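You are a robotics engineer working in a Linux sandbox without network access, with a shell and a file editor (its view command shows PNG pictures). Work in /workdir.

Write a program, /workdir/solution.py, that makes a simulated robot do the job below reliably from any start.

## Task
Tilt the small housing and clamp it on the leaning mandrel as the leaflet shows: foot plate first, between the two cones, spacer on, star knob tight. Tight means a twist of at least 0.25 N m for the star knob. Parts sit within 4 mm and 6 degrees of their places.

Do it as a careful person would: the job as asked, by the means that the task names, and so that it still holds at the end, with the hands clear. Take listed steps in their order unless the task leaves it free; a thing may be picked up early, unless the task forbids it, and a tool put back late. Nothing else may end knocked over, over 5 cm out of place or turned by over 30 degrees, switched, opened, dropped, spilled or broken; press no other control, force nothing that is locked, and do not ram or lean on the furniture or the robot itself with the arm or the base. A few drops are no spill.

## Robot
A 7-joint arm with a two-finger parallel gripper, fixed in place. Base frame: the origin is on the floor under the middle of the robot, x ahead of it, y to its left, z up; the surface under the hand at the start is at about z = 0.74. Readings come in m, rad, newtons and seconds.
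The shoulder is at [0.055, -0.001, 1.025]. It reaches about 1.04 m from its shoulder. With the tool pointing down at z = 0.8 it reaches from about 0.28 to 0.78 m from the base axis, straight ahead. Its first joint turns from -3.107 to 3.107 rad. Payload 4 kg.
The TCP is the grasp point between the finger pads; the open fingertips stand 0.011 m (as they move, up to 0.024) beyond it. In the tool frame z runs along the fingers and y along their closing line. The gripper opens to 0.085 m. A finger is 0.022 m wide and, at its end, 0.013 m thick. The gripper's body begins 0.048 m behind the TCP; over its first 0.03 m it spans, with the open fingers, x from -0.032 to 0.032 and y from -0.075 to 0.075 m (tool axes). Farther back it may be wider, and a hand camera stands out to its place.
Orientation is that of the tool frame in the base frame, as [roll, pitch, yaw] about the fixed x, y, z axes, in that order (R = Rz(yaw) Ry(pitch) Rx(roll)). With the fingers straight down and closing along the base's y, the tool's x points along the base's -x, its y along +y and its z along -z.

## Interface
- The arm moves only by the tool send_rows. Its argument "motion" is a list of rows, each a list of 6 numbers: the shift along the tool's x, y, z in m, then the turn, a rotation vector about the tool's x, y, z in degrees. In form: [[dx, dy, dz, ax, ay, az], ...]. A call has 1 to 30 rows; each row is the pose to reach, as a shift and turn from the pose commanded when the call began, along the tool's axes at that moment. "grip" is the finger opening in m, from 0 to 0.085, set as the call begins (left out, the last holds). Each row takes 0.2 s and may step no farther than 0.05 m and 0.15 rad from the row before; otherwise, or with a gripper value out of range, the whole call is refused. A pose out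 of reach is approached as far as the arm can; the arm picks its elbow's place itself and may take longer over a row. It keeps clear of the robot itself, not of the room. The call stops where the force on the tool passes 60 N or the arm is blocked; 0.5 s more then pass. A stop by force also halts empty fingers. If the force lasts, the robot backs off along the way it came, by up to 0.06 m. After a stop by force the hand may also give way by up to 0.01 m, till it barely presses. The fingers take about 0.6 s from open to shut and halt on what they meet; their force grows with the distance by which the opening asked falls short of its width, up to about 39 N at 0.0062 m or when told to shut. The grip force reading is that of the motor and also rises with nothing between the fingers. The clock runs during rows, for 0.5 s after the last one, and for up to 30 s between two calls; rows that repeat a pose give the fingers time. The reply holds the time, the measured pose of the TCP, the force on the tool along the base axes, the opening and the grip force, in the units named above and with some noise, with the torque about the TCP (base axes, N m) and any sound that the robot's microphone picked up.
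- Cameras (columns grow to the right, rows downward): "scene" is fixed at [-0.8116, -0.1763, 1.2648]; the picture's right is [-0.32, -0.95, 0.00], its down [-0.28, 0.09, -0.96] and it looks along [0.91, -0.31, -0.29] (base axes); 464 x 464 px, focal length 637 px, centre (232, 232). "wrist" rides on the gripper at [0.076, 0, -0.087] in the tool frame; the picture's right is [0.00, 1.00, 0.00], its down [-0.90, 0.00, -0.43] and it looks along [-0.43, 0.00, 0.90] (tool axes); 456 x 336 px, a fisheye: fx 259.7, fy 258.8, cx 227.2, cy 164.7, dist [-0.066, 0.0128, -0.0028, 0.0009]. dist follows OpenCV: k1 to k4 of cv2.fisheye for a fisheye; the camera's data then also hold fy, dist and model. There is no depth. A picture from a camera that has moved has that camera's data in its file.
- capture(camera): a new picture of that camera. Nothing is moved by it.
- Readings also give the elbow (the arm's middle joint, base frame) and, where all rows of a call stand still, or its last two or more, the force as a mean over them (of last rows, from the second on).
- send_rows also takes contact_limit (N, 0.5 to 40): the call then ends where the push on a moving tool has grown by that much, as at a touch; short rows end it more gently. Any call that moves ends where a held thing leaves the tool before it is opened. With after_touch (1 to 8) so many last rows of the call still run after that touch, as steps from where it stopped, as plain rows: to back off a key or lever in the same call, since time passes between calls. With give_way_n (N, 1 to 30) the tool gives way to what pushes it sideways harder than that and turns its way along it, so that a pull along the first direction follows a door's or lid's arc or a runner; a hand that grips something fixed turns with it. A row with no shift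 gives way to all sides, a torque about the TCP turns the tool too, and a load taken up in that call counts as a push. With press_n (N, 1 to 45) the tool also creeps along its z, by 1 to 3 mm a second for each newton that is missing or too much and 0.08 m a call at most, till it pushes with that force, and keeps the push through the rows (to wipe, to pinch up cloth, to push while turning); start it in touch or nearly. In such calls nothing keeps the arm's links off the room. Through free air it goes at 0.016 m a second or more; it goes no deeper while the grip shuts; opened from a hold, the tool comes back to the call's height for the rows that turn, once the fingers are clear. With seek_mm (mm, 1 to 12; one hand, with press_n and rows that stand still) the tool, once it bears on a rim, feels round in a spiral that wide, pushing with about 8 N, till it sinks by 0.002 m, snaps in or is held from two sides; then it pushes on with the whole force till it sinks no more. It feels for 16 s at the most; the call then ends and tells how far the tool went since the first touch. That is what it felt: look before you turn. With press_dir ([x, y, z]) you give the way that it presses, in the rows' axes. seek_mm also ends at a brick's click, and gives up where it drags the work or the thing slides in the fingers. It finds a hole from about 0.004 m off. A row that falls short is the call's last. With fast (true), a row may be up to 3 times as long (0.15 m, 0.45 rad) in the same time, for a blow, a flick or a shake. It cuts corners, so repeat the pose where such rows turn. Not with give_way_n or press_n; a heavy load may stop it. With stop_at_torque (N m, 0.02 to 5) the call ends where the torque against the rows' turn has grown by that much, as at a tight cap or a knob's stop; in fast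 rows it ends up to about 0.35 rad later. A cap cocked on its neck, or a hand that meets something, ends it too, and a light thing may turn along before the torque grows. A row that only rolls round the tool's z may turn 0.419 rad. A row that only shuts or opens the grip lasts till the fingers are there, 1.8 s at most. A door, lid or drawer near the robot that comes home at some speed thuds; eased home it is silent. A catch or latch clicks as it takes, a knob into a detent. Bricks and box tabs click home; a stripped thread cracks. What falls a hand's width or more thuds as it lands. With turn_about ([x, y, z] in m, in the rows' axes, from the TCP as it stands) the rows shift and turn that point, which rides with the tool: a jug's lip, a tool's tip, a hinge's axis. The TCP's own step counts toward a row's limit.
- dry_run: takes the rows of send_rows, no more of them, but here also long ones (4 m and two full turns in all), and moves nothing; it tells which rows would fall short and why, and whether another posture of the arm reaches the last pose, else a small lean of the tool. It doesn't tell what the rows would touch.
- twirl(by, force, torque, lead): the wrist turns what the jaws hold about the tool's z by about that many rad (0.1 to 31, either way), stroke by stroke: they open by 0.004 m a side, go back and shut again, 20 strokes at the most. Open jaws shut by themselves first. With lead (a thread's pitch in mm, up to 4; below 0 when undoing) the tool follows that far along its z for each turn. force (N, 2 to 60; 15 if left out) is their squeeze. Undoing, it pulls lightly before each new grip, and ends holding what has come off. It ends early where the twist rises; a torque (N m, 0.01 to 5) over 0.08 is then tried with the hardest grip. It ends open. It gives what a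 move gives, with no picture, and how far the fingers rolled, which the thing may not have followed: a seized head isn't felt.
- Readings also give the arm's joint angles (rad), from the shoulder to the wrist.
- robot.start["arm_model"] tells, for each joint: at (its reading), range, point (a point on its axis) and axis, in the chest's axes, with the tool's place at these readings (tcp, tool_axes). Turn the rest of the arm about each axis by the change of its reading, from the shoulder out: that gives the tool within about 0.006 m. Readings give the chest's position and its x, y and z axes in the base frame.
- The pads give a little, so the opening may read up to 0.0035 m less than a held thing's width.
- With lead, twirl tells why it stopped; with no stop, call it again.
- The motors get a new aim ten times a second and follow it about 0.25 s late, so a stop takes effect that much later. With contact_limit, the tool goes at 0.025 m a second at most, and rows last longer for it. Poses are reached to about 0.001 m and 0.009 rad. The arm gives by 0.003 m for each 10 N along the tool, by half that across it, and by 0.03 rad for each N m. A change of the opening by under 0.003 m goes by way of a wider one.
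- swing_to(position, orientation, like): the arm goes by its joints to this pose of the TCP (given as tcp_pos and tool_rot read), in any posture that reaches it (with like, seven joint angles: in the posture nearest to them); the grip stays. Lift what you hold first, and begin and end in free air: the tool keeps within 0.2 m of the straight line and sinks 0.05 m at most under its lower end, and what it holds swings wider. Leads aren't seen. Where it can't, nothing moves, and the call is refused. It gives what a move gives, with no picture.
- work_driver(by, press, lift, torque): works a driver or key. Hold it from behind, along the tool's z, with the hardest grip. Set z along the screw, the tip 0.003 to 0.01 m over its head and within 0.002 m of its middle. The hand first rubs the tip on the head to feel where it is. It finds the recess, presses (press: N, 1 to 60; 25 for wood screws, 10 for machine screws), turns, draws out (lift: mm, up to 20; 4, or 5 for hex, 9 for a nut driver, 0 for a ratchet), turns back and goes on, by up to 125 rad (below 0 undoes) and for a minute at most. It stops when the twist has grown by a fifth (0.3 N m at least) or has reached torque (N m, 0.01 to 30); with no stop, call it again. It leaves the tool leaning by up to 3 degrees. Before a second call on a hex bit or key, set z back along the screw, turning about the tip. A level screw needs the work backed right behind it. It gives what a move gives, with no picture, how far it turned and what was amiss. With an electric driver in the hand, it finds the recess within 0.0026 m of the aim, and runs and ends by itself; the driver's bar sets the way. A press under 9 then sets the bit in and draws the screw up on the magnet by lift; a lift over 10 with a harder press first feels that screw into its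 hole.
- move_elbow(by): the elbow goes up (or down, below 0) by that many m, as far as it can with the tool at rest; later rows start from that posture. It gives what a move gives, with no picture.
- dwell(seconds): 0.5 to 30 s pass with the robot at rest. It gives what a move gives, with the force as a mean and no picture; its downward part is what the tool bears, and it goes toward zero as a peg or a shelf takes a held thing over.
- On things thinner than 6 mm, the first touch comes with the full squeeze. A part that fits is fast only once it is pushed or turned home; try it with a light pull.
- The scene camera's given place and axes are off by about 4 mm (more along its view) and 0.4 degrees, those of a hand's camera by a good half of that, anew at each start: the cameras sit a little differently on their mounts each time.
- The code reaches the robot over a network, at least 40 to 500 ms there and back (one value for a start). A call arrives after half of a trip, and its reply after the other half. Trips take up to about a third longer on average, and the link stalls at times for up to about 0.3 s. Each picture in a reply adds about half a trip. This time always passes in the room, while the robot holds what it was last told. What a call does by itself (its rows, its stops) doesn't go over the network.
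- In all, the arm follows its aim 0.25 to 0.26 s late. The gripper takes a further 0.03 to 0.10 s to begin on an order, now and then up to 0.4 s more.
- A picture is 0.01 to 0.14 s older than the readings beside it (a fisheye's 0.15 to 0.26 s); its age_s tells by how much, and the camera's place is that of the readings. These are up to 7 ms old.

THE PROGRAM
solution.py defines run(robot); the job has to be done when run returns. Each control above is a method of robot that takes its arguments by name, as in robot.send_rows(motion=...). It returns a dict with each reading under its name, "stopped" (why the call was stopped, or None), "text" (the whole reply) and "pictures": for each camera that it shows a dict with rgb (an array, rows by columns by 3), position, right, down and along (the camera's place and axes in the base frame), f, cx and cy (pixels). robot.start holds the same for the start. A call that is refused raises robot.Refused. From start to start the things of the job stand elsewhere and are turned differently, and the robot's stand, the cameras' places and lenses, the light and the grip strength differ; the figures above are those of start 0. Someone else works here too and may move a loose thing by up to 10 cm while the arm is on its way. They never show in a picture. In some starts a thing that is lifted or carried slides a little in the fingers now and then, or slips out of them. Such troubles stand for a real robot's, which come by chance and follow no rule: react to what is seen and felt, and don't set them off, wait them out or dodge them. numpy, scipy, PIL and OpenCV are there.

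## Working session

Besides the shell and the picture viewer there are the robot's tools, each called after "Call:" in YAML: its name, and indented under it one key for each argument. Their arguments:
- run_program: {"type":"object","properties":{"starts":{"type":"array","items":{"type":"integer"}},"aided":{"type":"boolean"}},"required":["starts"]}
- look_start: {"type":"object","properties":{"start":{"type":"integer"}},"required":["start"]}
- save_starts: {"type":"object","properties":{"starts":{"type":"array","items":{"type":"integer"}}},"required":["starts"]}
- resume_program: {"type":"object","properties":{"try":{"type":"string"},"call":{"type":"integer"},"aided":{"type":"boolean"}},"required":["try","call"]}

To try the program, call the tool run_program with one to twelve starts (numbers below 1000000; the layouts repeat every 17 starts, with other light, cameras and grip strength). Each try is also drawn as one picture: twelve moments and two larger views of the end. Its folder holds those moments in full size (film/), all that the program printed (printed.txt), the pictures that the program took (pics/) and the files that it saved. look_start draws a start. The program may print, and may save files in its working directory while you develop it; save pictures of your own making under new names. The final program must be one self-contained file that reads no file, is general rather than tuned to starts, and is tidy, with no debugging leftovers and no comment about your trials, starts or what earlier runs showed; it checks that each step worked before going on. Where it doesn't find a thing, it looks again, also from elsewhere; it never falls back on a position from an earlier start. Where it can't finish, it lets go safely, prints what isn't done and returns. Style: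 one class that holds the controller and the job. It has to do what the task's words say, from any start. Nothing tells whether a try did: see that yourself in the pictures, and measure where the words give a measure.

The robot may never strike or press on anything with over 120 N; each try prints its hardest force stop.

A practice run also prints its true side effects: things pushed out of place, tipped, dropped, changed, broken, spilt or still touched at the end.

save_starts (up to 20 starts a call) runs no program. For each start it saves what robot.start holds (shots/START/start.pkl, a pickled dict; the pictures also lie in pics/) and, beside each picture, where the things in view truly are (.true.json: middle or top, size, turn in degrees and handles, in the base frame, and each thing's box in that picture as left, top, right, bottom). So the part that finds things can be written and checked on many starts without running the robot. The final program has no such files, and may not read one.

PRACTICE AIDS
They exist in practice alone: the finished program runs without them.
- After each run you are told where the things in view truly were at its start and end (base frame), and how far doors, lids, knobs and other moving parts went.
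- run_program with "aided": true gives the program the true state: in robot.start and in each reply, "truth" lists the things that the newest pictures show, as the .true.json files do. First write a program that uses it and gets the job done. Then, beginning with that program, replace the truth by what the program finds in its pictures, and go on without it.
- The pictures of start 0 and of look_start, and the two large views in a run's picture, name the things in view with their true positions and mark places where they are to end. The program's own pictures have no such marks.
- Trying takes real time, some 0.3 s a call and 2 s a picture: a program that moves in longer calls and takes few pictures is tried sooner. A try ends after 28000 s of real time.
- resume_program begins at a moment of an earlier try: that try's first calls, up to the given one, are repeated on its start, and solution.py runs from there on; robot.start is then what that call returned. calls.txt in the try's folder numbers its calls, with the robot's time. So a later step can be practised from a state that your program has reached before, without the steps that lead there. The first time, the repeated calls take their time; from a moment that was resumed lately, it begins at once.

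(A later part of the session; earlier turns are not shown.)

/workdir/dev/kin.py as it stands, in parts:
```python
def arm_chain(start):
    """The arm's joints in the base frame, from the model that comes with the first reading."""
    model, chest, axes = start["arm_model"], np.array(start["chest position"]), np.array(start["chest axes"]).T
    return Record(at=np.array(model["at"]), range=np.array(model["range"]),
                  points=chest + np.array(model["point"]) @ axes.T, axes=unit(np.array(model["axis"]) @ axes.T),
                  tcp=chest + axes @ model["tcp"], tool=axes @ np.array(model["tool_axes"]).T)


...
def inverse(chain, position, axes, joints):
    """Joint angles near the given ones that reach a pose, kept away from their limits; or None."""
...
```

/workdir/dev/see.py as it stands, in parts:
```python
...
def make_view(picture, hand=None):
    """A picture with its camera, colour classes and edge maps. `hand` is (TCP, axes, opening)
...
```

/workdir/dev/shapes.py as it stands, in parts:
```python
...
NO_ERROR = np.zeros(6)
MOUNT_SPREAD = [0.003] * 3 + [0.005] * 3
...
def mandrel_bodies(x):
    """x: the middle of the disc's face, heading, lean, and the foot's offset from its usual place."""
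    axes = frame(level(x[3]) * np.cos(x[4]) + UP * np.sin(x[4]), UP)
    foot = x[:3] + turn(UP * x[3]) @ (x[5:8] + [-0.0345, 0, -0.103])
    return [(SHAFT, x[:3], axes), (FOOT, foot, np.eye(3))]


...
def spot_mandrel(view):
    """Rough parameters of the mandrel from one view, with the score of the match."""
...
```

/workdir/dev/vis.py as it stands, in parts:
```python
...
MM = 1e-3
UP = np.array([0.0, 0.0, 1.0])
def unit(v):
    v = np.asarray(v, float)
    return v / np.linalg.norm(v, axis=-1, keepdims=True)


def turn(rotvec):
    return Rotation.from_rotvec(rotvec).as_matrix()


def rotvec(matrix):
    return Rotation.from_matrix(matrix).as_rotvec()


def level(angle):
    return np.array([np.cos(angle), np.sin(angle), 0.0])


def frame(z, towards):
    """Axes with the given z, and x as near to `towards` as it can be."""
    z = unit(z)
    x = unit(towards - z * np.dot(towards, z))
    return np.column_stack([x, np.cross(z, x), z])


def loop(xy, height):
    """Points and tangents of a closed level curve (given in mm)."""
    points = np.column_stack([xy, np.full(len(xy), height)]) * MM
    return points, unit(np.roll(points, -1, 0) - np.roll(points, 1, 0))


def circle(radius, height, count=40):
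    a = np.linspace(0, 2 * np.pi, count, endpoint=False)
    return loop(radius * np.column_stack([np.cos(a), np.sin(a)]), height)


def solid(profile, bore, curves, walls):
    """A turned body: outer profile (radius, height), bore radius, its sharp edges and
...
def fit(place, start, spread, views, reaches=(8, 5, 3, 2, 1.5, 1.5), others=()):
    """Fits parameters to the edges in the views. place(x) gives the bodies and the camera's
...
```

View /workdir/dev/b.png

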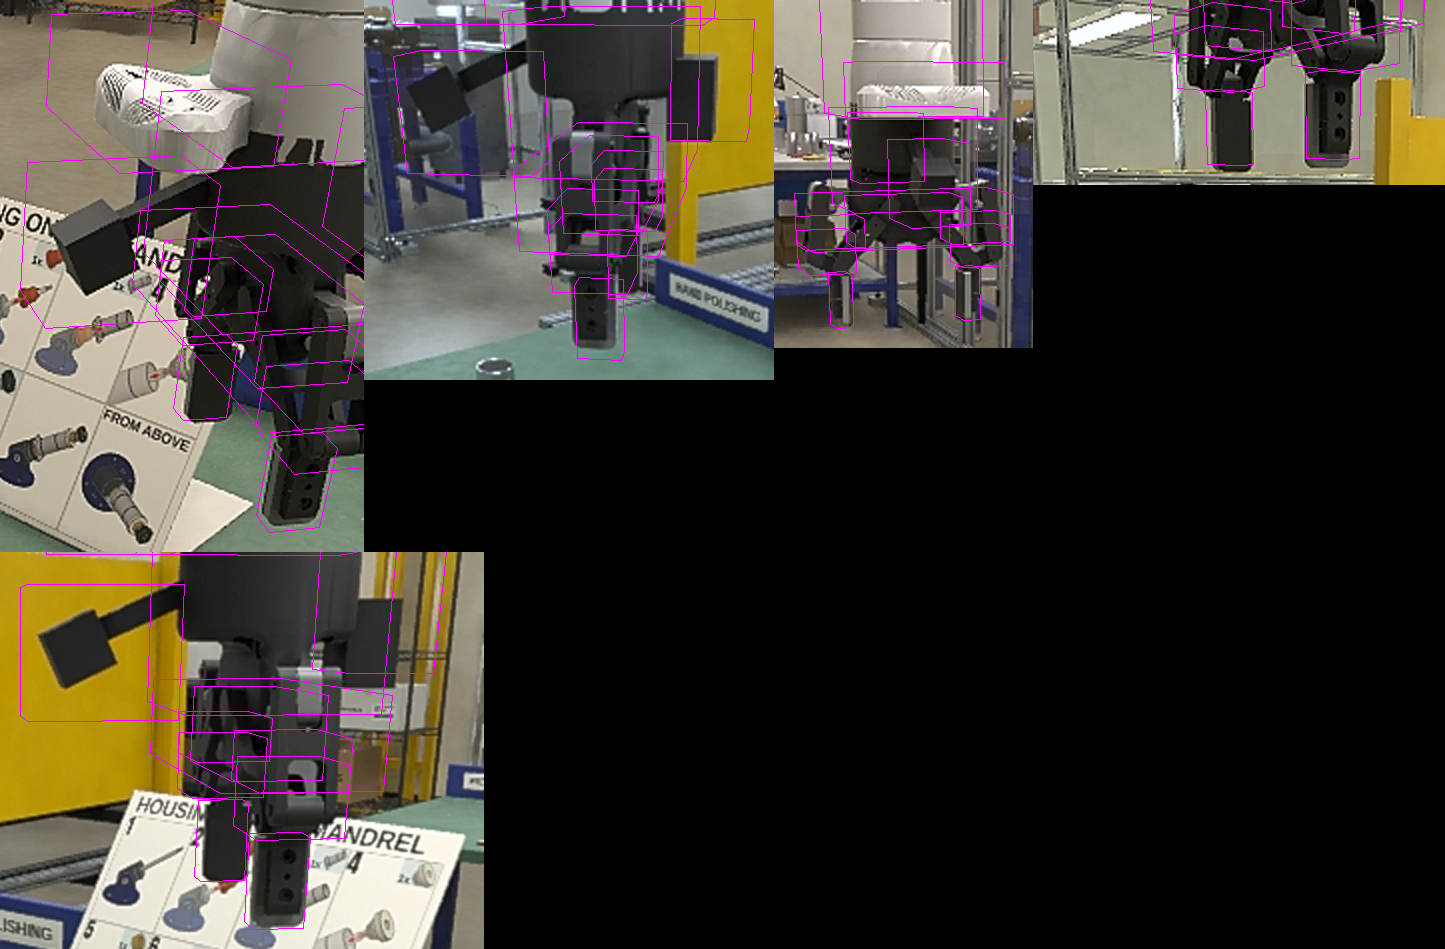

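```bash
cd /workdir/dev; cat >> shapes.py <<'EOF'


def star(height):
    a = np.linspace(0, 2 * np.pi, 60, endpoint=False)
    return loop((22.3 + 1.65 * np.cos(5 * a))[:, None] * np.column_stack([np.cos(a), np.sin(a)]), height)


def foot_plate(height):
    along = np.array([-24, -22, -12, -8, -4, 0, 4, 8, 12, 22, 24])
    side = np.column_stack([np.full(len(along), 34), along, np.full(len(along), height)]) * MM
    quarters = [turn(UP * k * np.pi / 2) for k in range(4)]
    return np.vstack([side @ q.T for q in quarters]), np.repeat([q[:, 1] for q in quarters], len(along), axis=0)


def part(name, colour, shape, width, grip, bite, seat, lean, sides=0):
    """A loose part. The pads take it over `width`, at `grip` above its lower face, and reach `bite`
    beyond that. Mounted, its lower face is `seat` from the mandrel's disc (all in mm). The hand may
    lean against its axis by `lean` degrees; `sides` is its symmetry (0: round)."""
    return Record(name=name, colour=colour, shape=shape, width=width * MM, grip=grip * MM, bite=bite * MM,
                  seat=seat * MM, lean=np.radians(lean), sides=sides, height=shape.heights[-1],
                  radius=shape.radii.max())


ORANGE = part("orange cone", "orange", solid(
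    [(28, 0), (28, 9.6), (21.5, 9.6), (21.5, 34), (12.6, 54)], 8.3,
    [circle(28, 0), circle(28, 9.6), circle(21.5, 9.6), circle(12.6, 54), circle(8.4, 53, 30), circle(8.4, 0, 30)],
    [((21.5, 12), (21.5, 33)), ((20.6, 36), (13.5, 52))]), width=43, grip=25, bite=8, seat=0, lean=25)
HOUSING = part("housing", "steel", solid(
    [(34, 0), (34, 3), (25, 3), (25, 110)], 22.3,
    [foot_plate(3), foot_plate(0), circle(25, 110, 50), circle(22.3, 110, 50), circle(22.3, 0)],
    [((25, 25), (25, 108))]), width=50, grip=99, bite=11, seat=10, lean=25, sides=4)
WHITE = part("white cone", "white", solid(
    [(13, 0), (21.5, 18), (21.5, 22), (28, 22), (28, 34)], 8.3,
    [circle(13, 0, 30), circle(28, 22.4), circle(28, 34, 60), circle(8.2, 33.6, 30), circle(8.2, 0, 24)],
    [((13, 0), (21.5, 18)), ((28, 23), (28, 33))]), width=56, grip=28, bite=11, seat=98, lean=13)
SPACER = part("spacer", "brass", solid(
    [(15, 0), (15, 16)], 8.3,
    [circle(14.9, 0.3), circle(14.9, 16), circle(8.3, 16, 30), circle(8.3, 0, 24)],
    [((15, 1), (15, 15))]), width=30, grip=9.5, bite=6.5, seat=132, lean=13)
KNOB = part("star knob", "black", solid(
    [(12, 0), (12, 14), (21, 14), (21, 28)], 6,
    [star(28), star(14), circle(6.3, 28, 20), circle(12, 0, 24)], []),
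    width=48, grip=21, bite=12, seat=148, lean=0, sides=5)
PARTS = [ORANGE, HOUSING, WHITE, SPACER, KNOB]
TIP = 0.162
EOF
cat > ctl.py <<'EOF'


class Unfinished(Exception):
    pass


def wrap(angle):
    return (angle + np.pi) % (2 * np.pi) - np.pi


def bearing(v):
    return np.arctan2(v[1], v[0])


def swivel(start, end):
    """The shortest turn, as a rotation vector, that takes one direction into another."""
    axis = np.cross(start, end)
    return axis / max(np.linalg.norm(axis), 1e-9) * np.arctan2(np.linalg.norm(axis), np.dot(start, end))


def pointing_down(yaw, lean=0.0):
    """Tool axes with x along `yaw` and the fingers leaning that way by `lean`."""
    return frame(-UP, level(yaw)) @ turn([0, lean, 0])


CAMERA = np.array([0.076, 0.0, -0.087])
SIGHT = unit([-0.36, 0.0, 0.93])
OPEN = 0.085
CLEAR = 1.0


class MandrelJob:
    def __init__(self, robot):
        self.robot = robot
        self.state = robot.start
        self.chain = arm_chain(robot.start)
        self.mount = NO_ERROR
        self.mandrel = None
        self.held = None
        self.hold = None

    # ------------------------------------------------------------------ controller

    @property
    def position(self):
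        return np.array(self.state["tcp_pos"])

    @property
    def axes(self):
        return Rotation.from_euler("xyz", self.state["tool_rot"]).as_matrix()

    def send(self, rows, **options):
        """Runs rows; True if they ran to their end."""
        self.state = self.robot.send_rows(motion=np.asarray(rows, float).tolist(), **options)
        return not self.state["stopped"]

    def follow(self, poses, step=0.04, **options):
        """Goes through the poses in straight lines; True unless it was stopped."""
        path = [(self.position, self.axes)]
        for position, axes in poses:
            origin, turned = path[-1]
            twist = rotvec(axes @ turned.T)
            count = int(max(np.linalg.norm(position - origin) / step, np.linalg.norm(twist) / 0.12)) + 1
            path += [(origin + (position - origin) * t, turn(twist * t) @ turned) for t in np.arange(1, count + 1) / count]
        for first in range(0, len(path) - 1, 30):
            origin, turned = path[first]
            rows = [[*(p - origin) @ turned, *np.degrees(rotvec(turned.T @ a))] for p, a in path[first + 1:first + 31]]
            if not self.send(rows, **options):
                return False
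        return True

    def move(self, position, axes, **options):
        return self.follow([(position, axes)], **options)

    def settle(self, position, axes, within=0.7 * MM):
        """Works off what is left of the arm's error."""
        for _ in range(4):
            if np.linalg.norm(position - self.position) < within and np.linalg.norm(rotvec(axes @ self.axes.T)) < 0.008:
                break
            self.follow([(position, axes)] * 2)

    def travel(self, position, axes):
        """Goes to a pose over everything on the bench: up, round the base, and down."""
        plumb = UP if self.held is None else -self.hold.axes[:, 2]
        below = 0.03 if self.held is None else max(0.03, self.hold.origin @ plumb + 0.01)
        upright = [turn(swivel(a @ plumb, -UP)) @ a for a in (self.axes, axes)]
        ends = np.array([[bearing(p), np.hypot(p[0], p[1]), max(p[2], CLEAR + below), bearing(a[:, 0]) - bearing(p)]
                         for p, a in zip((self.position, position), upright)])
        wrist = self.state["joint angles"][6]
        ends[:, 3] = wrist + wrap(ends[0, 3] - wrist), wrap(ends[1, 3])
        poses = []
        for azimuth, radius, height, roll in np.linspace(*ends, 2 + int(4 * abs(ends[1, 0] - ends[0, 0]) + abs(ends[1, 3] - ends[0, 3]))):
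            poses.append((level(azimuth) * radius + UP * height,
                          turn(UP * (azimuth + roll - bearing(upright[1][:, 0]))) @ upright[1]))
        return self.follow([*poses, (position, axes)], step=0.04 if self.held is None else 0.03)

    def posture(self, position, axes):
        """How near its joint limits the arm would be at a pose (rad to spare; below 0: out of reach)."""
        upright = turn(swivel(axes[:, 2], -UP)) @ axes
        seed = np.array([bearing(position), 0.5, 0, 1.6, 0, 1.0, wrap(bearing(upright[:, 0]) - bearing(position))])
        joints = inverse(self.chain, position, axes, seed)
        if joints is None:
            return -1.0
        return min(np.abs(joints[:, None] - self.chain.range).min(), 1.0 - abs(joints[2]))

    def grip(self, opening):
        self.send([[0] * 6], grip=float(np.clip(opening, 0, OPEN)))

    def look(self):
        """A wrist picture, taken with the arm at rest."""
        self.send([[0] * 6] * 2)
        picture = self.robot.capture(camera="wrist")["pictures"]["wrist"]
        return make_view(picture, (self.position, self.axes, self.state["opening"]))

    def look_at(self, target, axes, distance):
        self.travel(target - axes @ (SIGHT * distance + CAMERA), axes)
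        return self.look()

    def look_around(self, azimuth):
        """A wide view of the bench in one direction from the robot."""
        self.travel(level(azimuth) * 0.5 + UP * 1.12, pointing_down(azimuth, 0.5))
        return self.look()
EOF
cat > harness.py <<'EOF'


import pickle as _pickle
class Logger:
    """Development only: records pictures, truth and replies."""
    def __init__(s, robot):
        s._r=robot; s.start=robot.start; s.Refused=robot.Refused; s.last=robot.start; s.log=[('start',robot.start)]; s.tag=''; s.n=0
    def __getattr__(s,name):
        f=getattr(s._r,name)
        def call(**kw):
            r=f(**kw); s.n+=1
            if name=='capture':
                q=dict(r); q.update({k:v for k,v in s.last.items() if k not in r and k!='pictures'})
                import inspect
                s.log.append((s.tag or '/'.join(x.function for x in inspect.stack()[1:4]),q))
            elif name!='dry_run':
                s.last=r
                extra=[k for k in r if k not in ('stopped','text','time','tcp_pos','tool_rot','contact_force','mean force','torque','opening','grip_force','joint angles','elbow','chest position','chest axes','truth','pictures',"joints allow a turn about the tool's z of")]
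                if r['stopped'] or extra: print('    #',s.n,r['time'],name,str(r['stopped'])[:70],{k:r[k] for k in extra})
            return r
        return call
    def save(s): _pickle.dump(s.log,open('log.pkl','wb'))
EOF
cat > survey.py <<'EOF'


def run(robot):
    np.set_printoptions(suppress=True,linewidth=150,precision=3)
    log=Logger(robot); j=MandrelJob(log)
    try:
        s,x=spot_mandrel(make_view(robot.start['pictures']['scene']))
        az=bearing(x); V=[]
        for d in (0.2,-0.6):
            log.tag='around'; V.append(j.look_around(az+d)); print(j.state['joint angles'])
        log.tag='mandrel'
        mid=x[:3]+level(x[3])*0.04+UP*0.03
        v1=j.look_at(mid,pointing_down(x[3]+np.pi),0.29); print(j.state['joint angles'])
        s,x=spot_mandrel(v1); mid=x[:3]+level(x[3])*0.04+UP*0.03
        v2=j.look_at(mid,pointing_down(x[3]+np.pi/2),0.29); print(j.state['joint angles'])
        r=fit(lambda x:(mandrel_bodies(x),x[8:]),[*x,*NO_ERROR],[.01]*3+[.1,.1,.005,.002,.002]+MOUNT_SPREAD,[v1,v2])
        (_,root,A),_=mandrel_bodies(r.x); a=A[:,2]; print(r.x,r.support)
        for roll in (0,np.pi/2):
            R=frame(-a,UP)@turn([0,0,roll]); print(j.posture(root+a*0.215,R))
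            (j.travel if roll==0 else j.move)(root+a*0.215,R); j.look(); print(j.state['joint angles'])
        j.move(root+a*0.26,R)
        T={}
        for t,q in log.log:
            for th in q.get('truth',[]): T[th['name']]=th
        for n,top in (('small housing',0.85),('orange cone',0.803),('white cone',0.783),('brass spacer',0.765),('star knob',0.768)):
            if n not in T: print('missing',n); continue
            c=np.array(T[n]['centre']); c[2]=top; log.tag=n
            if np.linalg.norm((c-root-a*0.13)[:2])<0.13: j.look_at(c,pointing_down(bearing(c)),0.3)
            else: j.look_at(c,pointing_down(bearing(c)+np.random.uniform(-1.2,1.2)),0.17)
    finally:
        log.save()
EOF
cat vis.py see.py shapes.py kin.py ctl.py harness.py survey.py > ../solution.py
```

```text
(no output)
```

Call:
run_program:
  starts: [0,4,6,10,11,12]
  aided: true

```text
start 0: the program ran to its end; ended at 65 s after 34 calls; force stops 0; side effects: none; picture: runs/011_start0/film.png
truly, at the start (base frame, m): orange cone middle [0.168, -0.47, 0.776], turned 175.0 degrees; small housing middle [0.298, -0.504, 0.795], turned -84.0 degrees; white cone middle [0.087, -0.463, 0.766], turned 175.0 degrees; brass spacer middle [0.024, -0.474, 0.757], turned -38.0 degrees; star knob middle [0.111, -0.715, 0.754], turned 48.0 degrees; peg board middle [0.084, -0.463, 0.757], turned 175.0 degrees
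truly, at the end (base frame, m): orange cone middle [0.168, -0.47, 0.776], turned 175.0 degrees; small housing middle [0.298, -0.504, 0.795], turned -84.0 degrees; white cone middle [0.087, -0.463, 0.766], turned 175.0 degrees; brass spacer middle [0.024, -0.474, 0.757], turned -38.0 degrees; star knob middle [0.111, -0.715, 0.754], turned 48.0 degrees; peg board middle [0.084, -0.463, 0.757], turned 175.0 degrees; leaflet middle [0.251, -0.928, 0.873], turned 177.0 degrees
[-1.374, 0.017, -0.452, 1.726, -0.068, 0.906, 0.159]
[-1.957, 0.129, -0.22, 1.611, -0.059, 0.913, 0.18]
    # 7 20.7 send_rows None {'out of reach, approached as far as the arm can': 'row 15 (row 15: joint 4, 6 at its end (1 is at the shoulder); short by 0.03 m and 0.07 rad)'}
[-1.213, 1.056, -0.147, 0.038, 0.148, 2.039, 0.475]
    # 10 24.3 send_rows None {'out of reach, approached as far as the arm can': 'row 2 (row 2: joint 4, 6 at its end (1 is at the shoulder); short by 0.004 m and 0.052 rad)'}
[-1.211, 1.065, -0.134, 0.019, 0.131, 2.051, 0.415]
[ 0.402 -0.623  0.837  2.63   0.652 -0.001  0.003 -0.     0.001 -0.    -0.001  0.    -0.    -0.   ] 0.5231285095214844
0.580985702518022
[-1.951, 0.583, -0.473, 1.874, -1.178, 0.581, 2.072]
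0.5809369649898697
[-1.798, 0.539, -0.246, 1.888, -1.302, 0.696, 0.574]
    # 32 63.7 send_rows None {'out of reach, approached as far as the arm can': 'row 11 (row 11: joint 4 at its end (1 is at the shoulder); short by 0.005 m and 0.0 rad)'}

start 4: the program ran to its end; ended at 66 s after 34 calls; force stops 0; side effects: none; picture: runs/011_start4/film.png
truly, at the start (base frame, m): orange cone middle [0.409, 0.201, 0.776], turned -53.0 degrees; small housing middle [0.133, 0.533, 0.795], turned -15.0 degrees; white cone middle [0.458, 0.136, 0.766], turned -53.0 degrees; brass spacer middle [0.529, 0.079, 0.757], turned -106.0 degrees; star knob middle [0.579, 0.328, 0.754], turned 10.0 degrees
truly, at the end (base frame, m): orange cone middle [0.409, 0.201, 0.776], turned -53.0 degrees; small housing middle [0.133, 0.533, 0.795], turned -15.0 degrees; white cone middle [0.458, 0.136, 0.766], turned -53.0 degrees; brass spacer middle [0.529, 0.079, 0.757], turned -106.0 degrees; star knob middle [0.579, 0.328, 0.754], turned 10.0 degrees; leaflet middle [0.66, 0.519, 0.873], turned -50.0 degrees; peg board middle [0.46, 0.133, 0.757], turned -53.0 degrees
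[1.534, 0.045, 0.23, 1.698, 0.073, 0.904, -0.178]
[0.96, -0.058, 0.504, 1.789, 0.098, 0.906, -0.131]
[1.136, 0.529, 0.201, 1.105, -0.103, 1.515, 0.927]
[1.258, 0.599, 0.595, 1.068, -0.323, 1.559, -0.571]
[ 0.331  0.477  0.853  4.927  0.798  0.001 -0.     0.    -0.     0.004  0.003 -0.003  0.001  0.001] 0.46681493520736694
0.5822051996803055
[0.468, 0.3, 0.18, 1.957, -0.979, 1.079, 2.058]
0.582227937077594
[0.576, 0.304, 0.319, 1.958, -1.009, 1.121, 0.518]

start 6: the program ran to its end; ended at 71 s after 34 calls; force stops 0; side effects: none; picture: runs/011_start6/film.png
truly, at the start (base frame, m): orange cone middle [0.405, 0.296, 0.776], turned -32.0 degrees; small housing middle [0.198, 0.49, 0.795], turned 110.0 degrees; white cone middle [0.474, 0.253, 0.766], turned -32.0 degrees; brass spacer middle [0.549, 0.207, 0.757], turned -32.0 degrees; star knob middle [0.601, 0.366, 0.754], turned 12.0 degrees
truly, at the end (base frame, m): orange cone middle [0.405, 0.296, 0.776], turned -32.0 degrees; small housing middle [0.198, 0.49, 0.795], turned 110.0 degrees; white cone middle [0.474, 0.253, 0.766], turned -32.0 degrees; brass spacer middle [0.549, 0.207, 0.757], turned -32.0 degrees; star knob middle [0.601, 0.366, 0.754], turned 12.0 degrees; peg board middle [0.477, 0.252, 0.757], turned -32.0 degrees; leaflet middle [0.791, 0.632, 0.873], turned -38.0 degrees
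[1.531, 0.045, 0.255, 1.7, 0.072, 0.906, -0.175]
[0.988, -0.061, 0.564, 1.791, 0.094, 0.904, -0.129]
[1.035, 0.901, 0.232, 0.421, -0.188, 1.834, 0.944]
[1.019, 0.935, 0.442, 0.351, -0.365, 1.88, -0.548]
[ 0.4    0.546  0.847  4.99   0.664  0.002  0.001  0.     0.004  0.004  0.002 -0.004  0.003  0.   ] 0.4480684995651245
0.583379772496269
[0.211, 0.606, -0.159, 1.676, -0.981, 1.07, 2.103]
0.5833497263236973
[0.363, 0.595, 0.079, 1.677, -1.079, 1.176, 0.593]

start 10: the program ran to its end; ended at 67 s after 35 calls; force stops 0; side effects: none; picture: runs/011_start10/film.png
truly, at the start (base frame, m): orange cone middle [0.424, -0.168, 0.776], turned -82.0 degrees; small housing middle [0.529, 0.397, 0.795], turned -150.0 degrees; white cone middle [0.436, -0.249, 0.766], turned -82.0 degrees; brass spacer middle [0.46, -0.315, 0.757], turned 16.0 degrees; star knob middle [0.669, -0.226, 0.754], turned 6.0 degrees; peg board middle [0.436, -0.252, 0.757], turned -82.0 degrees
truly, at the end (base frame, m): orange cone middle [0.424, -0.168, 0.776], turned -82.0 degrees; small housing middle [0.529, 0.397, 0.795], turned -150.0 degrees; white cone middle [0.436, -0.249, 0.766], turned -82.0 degrees; brass spacer middle [0.46, -0.315, 0.757], turned 16.0 degrees; star knob middle [0.669, -0.226, 0.754], turned 6.0 degrees; peg board middle [0.436, -0.252, 0.757], turned -82.0 degrees; leaflet middle [0.733, 0.08, 0.873], turned -98.0 degrees; work gloves middle [0.926, -0.472, 0.753], turned -82.0 degrees
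[-0.314, -0.009, -0.836, 1.747, 0.033, 0.901, -0.082]
[-0.983, -0.021, -0.552, 1.759, -0.061, 0.906, 0.113]
[-0.281, 0.531, -0.948, 1.332, 0.424, 1.487, 0.41]
[-0.122, 0.475, -0.571, 1.285, 0.253, 1.452, -0.948]
[ 0.522  0.155  0.846  4.193  0.7    0.001  0.003  0.001 -0.002  0.001  0.001 -0.003 -0.002 -0.001] 0.5362407565116882
0.39313469053192707
[-1.525, 0.74, -1.353, 2.117, -0.225, 0.628, 1.548]
0.39328452221278587
[-1.347, 0.482, -0.953, 2.126, -0.705, 0.796, 0.463]

start 11: the program ran to its end; ended at 60 s after 35 calls; force stops 0; side effects: none; picture: runs/011_start11/film.png
truly, at the start (base frame, m): orange cone middle [0.559, -0.121, 0.776], turned -107.0 degrees; small housing middle [0.524, 0.11, 0.795], turned -130.0 degrees; white cone middle [0.535, -0.2, 0.766], turned -107.0 degrees; brass spacer middle [0.51, -0.284, 0.757], turned -107.0 degrees; star knob middle [0.705, -0.289, 0.754], turned -73.0 degrees; peg board middle [0.534, -0.203, 0.757], turned -107.0 degrees
truly, at the end (base frame, m): orange cone middle [0.559, -0.121, 0.776], turned -107.0 degrees; small housing middle [0.524, 0.11, 0.795], turned -130.0 degrees; white cone middle [0.535, -0.2, 0.766], turned -107.0 degrees; brass spacer middle [0.51, -0.284, 0.757], turned -107.0 degrees; star knob middle [0.705, -0.289, 0.754], turned -73.0 degrees; peg board middle [0.534, -0.203, 0.757], turned -107.0 degrees
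[-1.89, 0.019, -2.267, 1.761, 0.031, 0.894, -0.03]
[-2.367, -0.007, -1.77, 1.747, -0.105, 0.901, 0.201]
[-2.836, -0.857, -2.423, 0.592, -0.539, 1.805, 1.122]
[-2.88, -0.911, -2.208, 0.52, -0.728, 1.873, -0.349]
[ 0.669  0.101  0.849  4.205  0.743  0.001  0.002 -0.     0.003  0.004  0.003 -0.006  0.002  0.   ] 0.4813787639141083
0.6627803332933851
[-3.06, -0.815, -2.0, 1.599, -1.396, 1.798, 2.304]
0.662772380001027
[-3.044, -0.86, -1.929, 1.585, -1.436, 1.868, 0.733]
    # 30 56.7 send_rows None {'out of reach, approached as far as the arm can': 'row 8 (row 8: joint 1 at its end (1 is at the shoulder); short by 0.03 m and 0.017 rad)'}
    # 33 58.9 send_rows None {'out of reach, approached as far as the arm can': 'row 2 (row 2: joint 1 at its end (1 is at the shoulder); short by 0.035 m and 0.035 rad)'}

start 12: the program ran to its end; ended at 60 s after 34 calls; force stops 0; side effects: none; picture: runs/011_start12/film.png
truly, at the start (base frame, m): orange cone middle [0.37, 0.33, 0.776], turned -56.0 degrees; small housing middle [0.284, 0.397, 0.795], turned -42.0 degrees; white cone middle [0.417, 0.262, 0.766], turned -56.0 degrees; brass spacer middle [0.466, 0.19, 0.757], turned -56.0 degrees; star knob middle [0.555, 0.309, 0.754], turned -23.0 degrees; peg board middle [0.418, 0.26, 0.757], turned -56.0 degrees
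truly, at the end (base frame, m): orange cone middle [0.37, 0.33, 0.776], turned -56.0 degrees; small housing middle [0.284, 0.397, 0.795], turned -42.0 degrees; white cone middle [0.417, 0.262, 0.766], turned -56.0 degrees; brass spacer middle [0.466, 0.19, 0.757], turned -56.0 degrees; star knob middle [0.555, 0.309, 0.754], turned -23.0 degrees; peg board middle [0.418, 0.26, 0.757], turned -56.0 degrees; leaflet middle [0.594, 0.603, 0.873], turned -25.0 degrees
[1.534, 0.061, 0.14, 1.679, 0.08, 0.908, -0.183]
[0.892, -0.044, 0.347, 1.777, 0.082, 0.913, -0.14]
[1.145, 0.579, 0.038, 1.025, -0.014, 1.539, 0.778]
[1.239, 0.616, 0.377, 0.99, -0.216, 1.571, -0.614]
[ 0.293  0.514  0.846  4.994  0.724 -0.001 -0.001 -0.     0.002  0.002  0.001 -0.004 -0.001 -0.001] 0.522908091545105
0.5322328935331948
[0.321, 0.367, -0.073, 2.011, -1.054, 0.993, 2.182]
0.5322052329829186
[0.438, 0.358, 0.084, 2.009, -1.084, 1.047, 0.632]
```

```bash
cd /workdir; ls -la . dev; wc -l dev/*.py
```

```text
.:
total 60
drwxr-xr-x  7 agent agent  4096 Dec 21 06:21 .
drwxr-xr-x 22 root  root   4096 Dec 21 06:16 ..
drwxr-xr-x  2 agent agent  4096 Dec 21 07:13 dev
drwxr-xr-x  2 agent agent  4096 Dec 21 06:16 pics
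drwxr-xr-x 16 agent agent  4096 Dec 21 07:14 runs
drwxr-xr-x 39 agent agent  4096 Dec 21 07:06 shots
-rw-r--r--  1 agent agent 28792 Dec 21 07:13 solution.py
drwxr-xr-x  3 agent agent  4096 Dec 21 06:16 start0

dev:
total 11528
drwxr-xr-x 2 agent agent    4096 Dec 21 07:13 .
drwxr-xr-x 7 agent agent    4096 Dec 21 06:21 ..
-rw-r--r-- 1 agent agent 1244107 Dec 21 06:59 a.png
-rw-r--r-- 1 agent agent 1152680 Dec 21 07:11 b.png
-rw-r--r-- 1 agent agent    1110 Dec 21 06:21 base.py
-rw-r--r-- 1 agent agent    1760 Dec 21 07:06 c1.py
-rw-r--r-- 1 agent agent    5084 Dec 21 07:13 ctl.py
-rw-r--r-- 1 agent agent    1100 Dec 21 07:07 dv.py
-rw-r--r-- 1 agent agent    1191 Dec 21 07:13 harness.py
-rw-r--r-- 1 agent agent    2020 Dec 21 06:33 kin.py
-rw-r--r-- 1 agent agent    1360 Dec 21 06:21 lib.py
-rw-r--r-- 1 agent agent    1834 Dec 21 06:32 m3.py
-rw-r--r-- 1 agent agent    1518 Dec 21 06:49 m4.py
-rw-r--r-- 1 agent agent     772 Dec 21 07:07 m5.py
-rw-r--r-- 1 agent agent     921 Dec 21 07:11 m6.py
-rw-r--r-- 1 agent agent    1340 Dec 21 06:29 met.py
-rw-r--r-- 1 agent agent    2127 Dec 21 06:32 met2.py
-rw-r--r-- 1 agent agent     595 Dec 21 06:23 mont.py
-rw-r--r-- 1 agent agent 3026077 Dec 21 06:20 s0.png
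-rw-r--r-- 1 agent agent 2750216 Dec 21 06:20 s1.png
-rw-r--r-- 1 agent agent    6435 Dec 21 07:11 see.py
-rw-r--r-- 1 agent agent    4267 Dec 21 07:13 shapes.py
-rw-r--r-- 1 agent agent    1671 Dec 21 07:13 survey.py
-rw-r--r-- 1 agent agent    8124 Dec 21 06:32 vis.py
-rw-r--r-- 1 agent agent 1861071 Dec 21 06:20 w0.png
-rw-r--r-- 1 agent agent 1650062 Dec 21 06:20 w1.png
-rw-r--r-- 1 agent agent    3788 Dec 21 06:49 x0.py
-rw-r--r-- 1 agent agent     316 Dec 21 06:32 x2.pkl
   25 dev/base.py
   30 dev/c1.py
  122 dev/ctl.py
   18 dev/dv.py
   22 dev/harness.py
   37 dev/kin.py
   30 dev/lib.py
   27 dev/m3.py
   25 dev/m4.py
   12 dev/m5.py
   18 dev/m6.py
   25 dev/met.py
   37 dev/met2.py
   10 dev/mont.py
  119 dev/see.py
   82 dev/shapes.py
   31 dev/survey.py
  179 dev/vis.py
   68 dev/x0.py
  917 total
```

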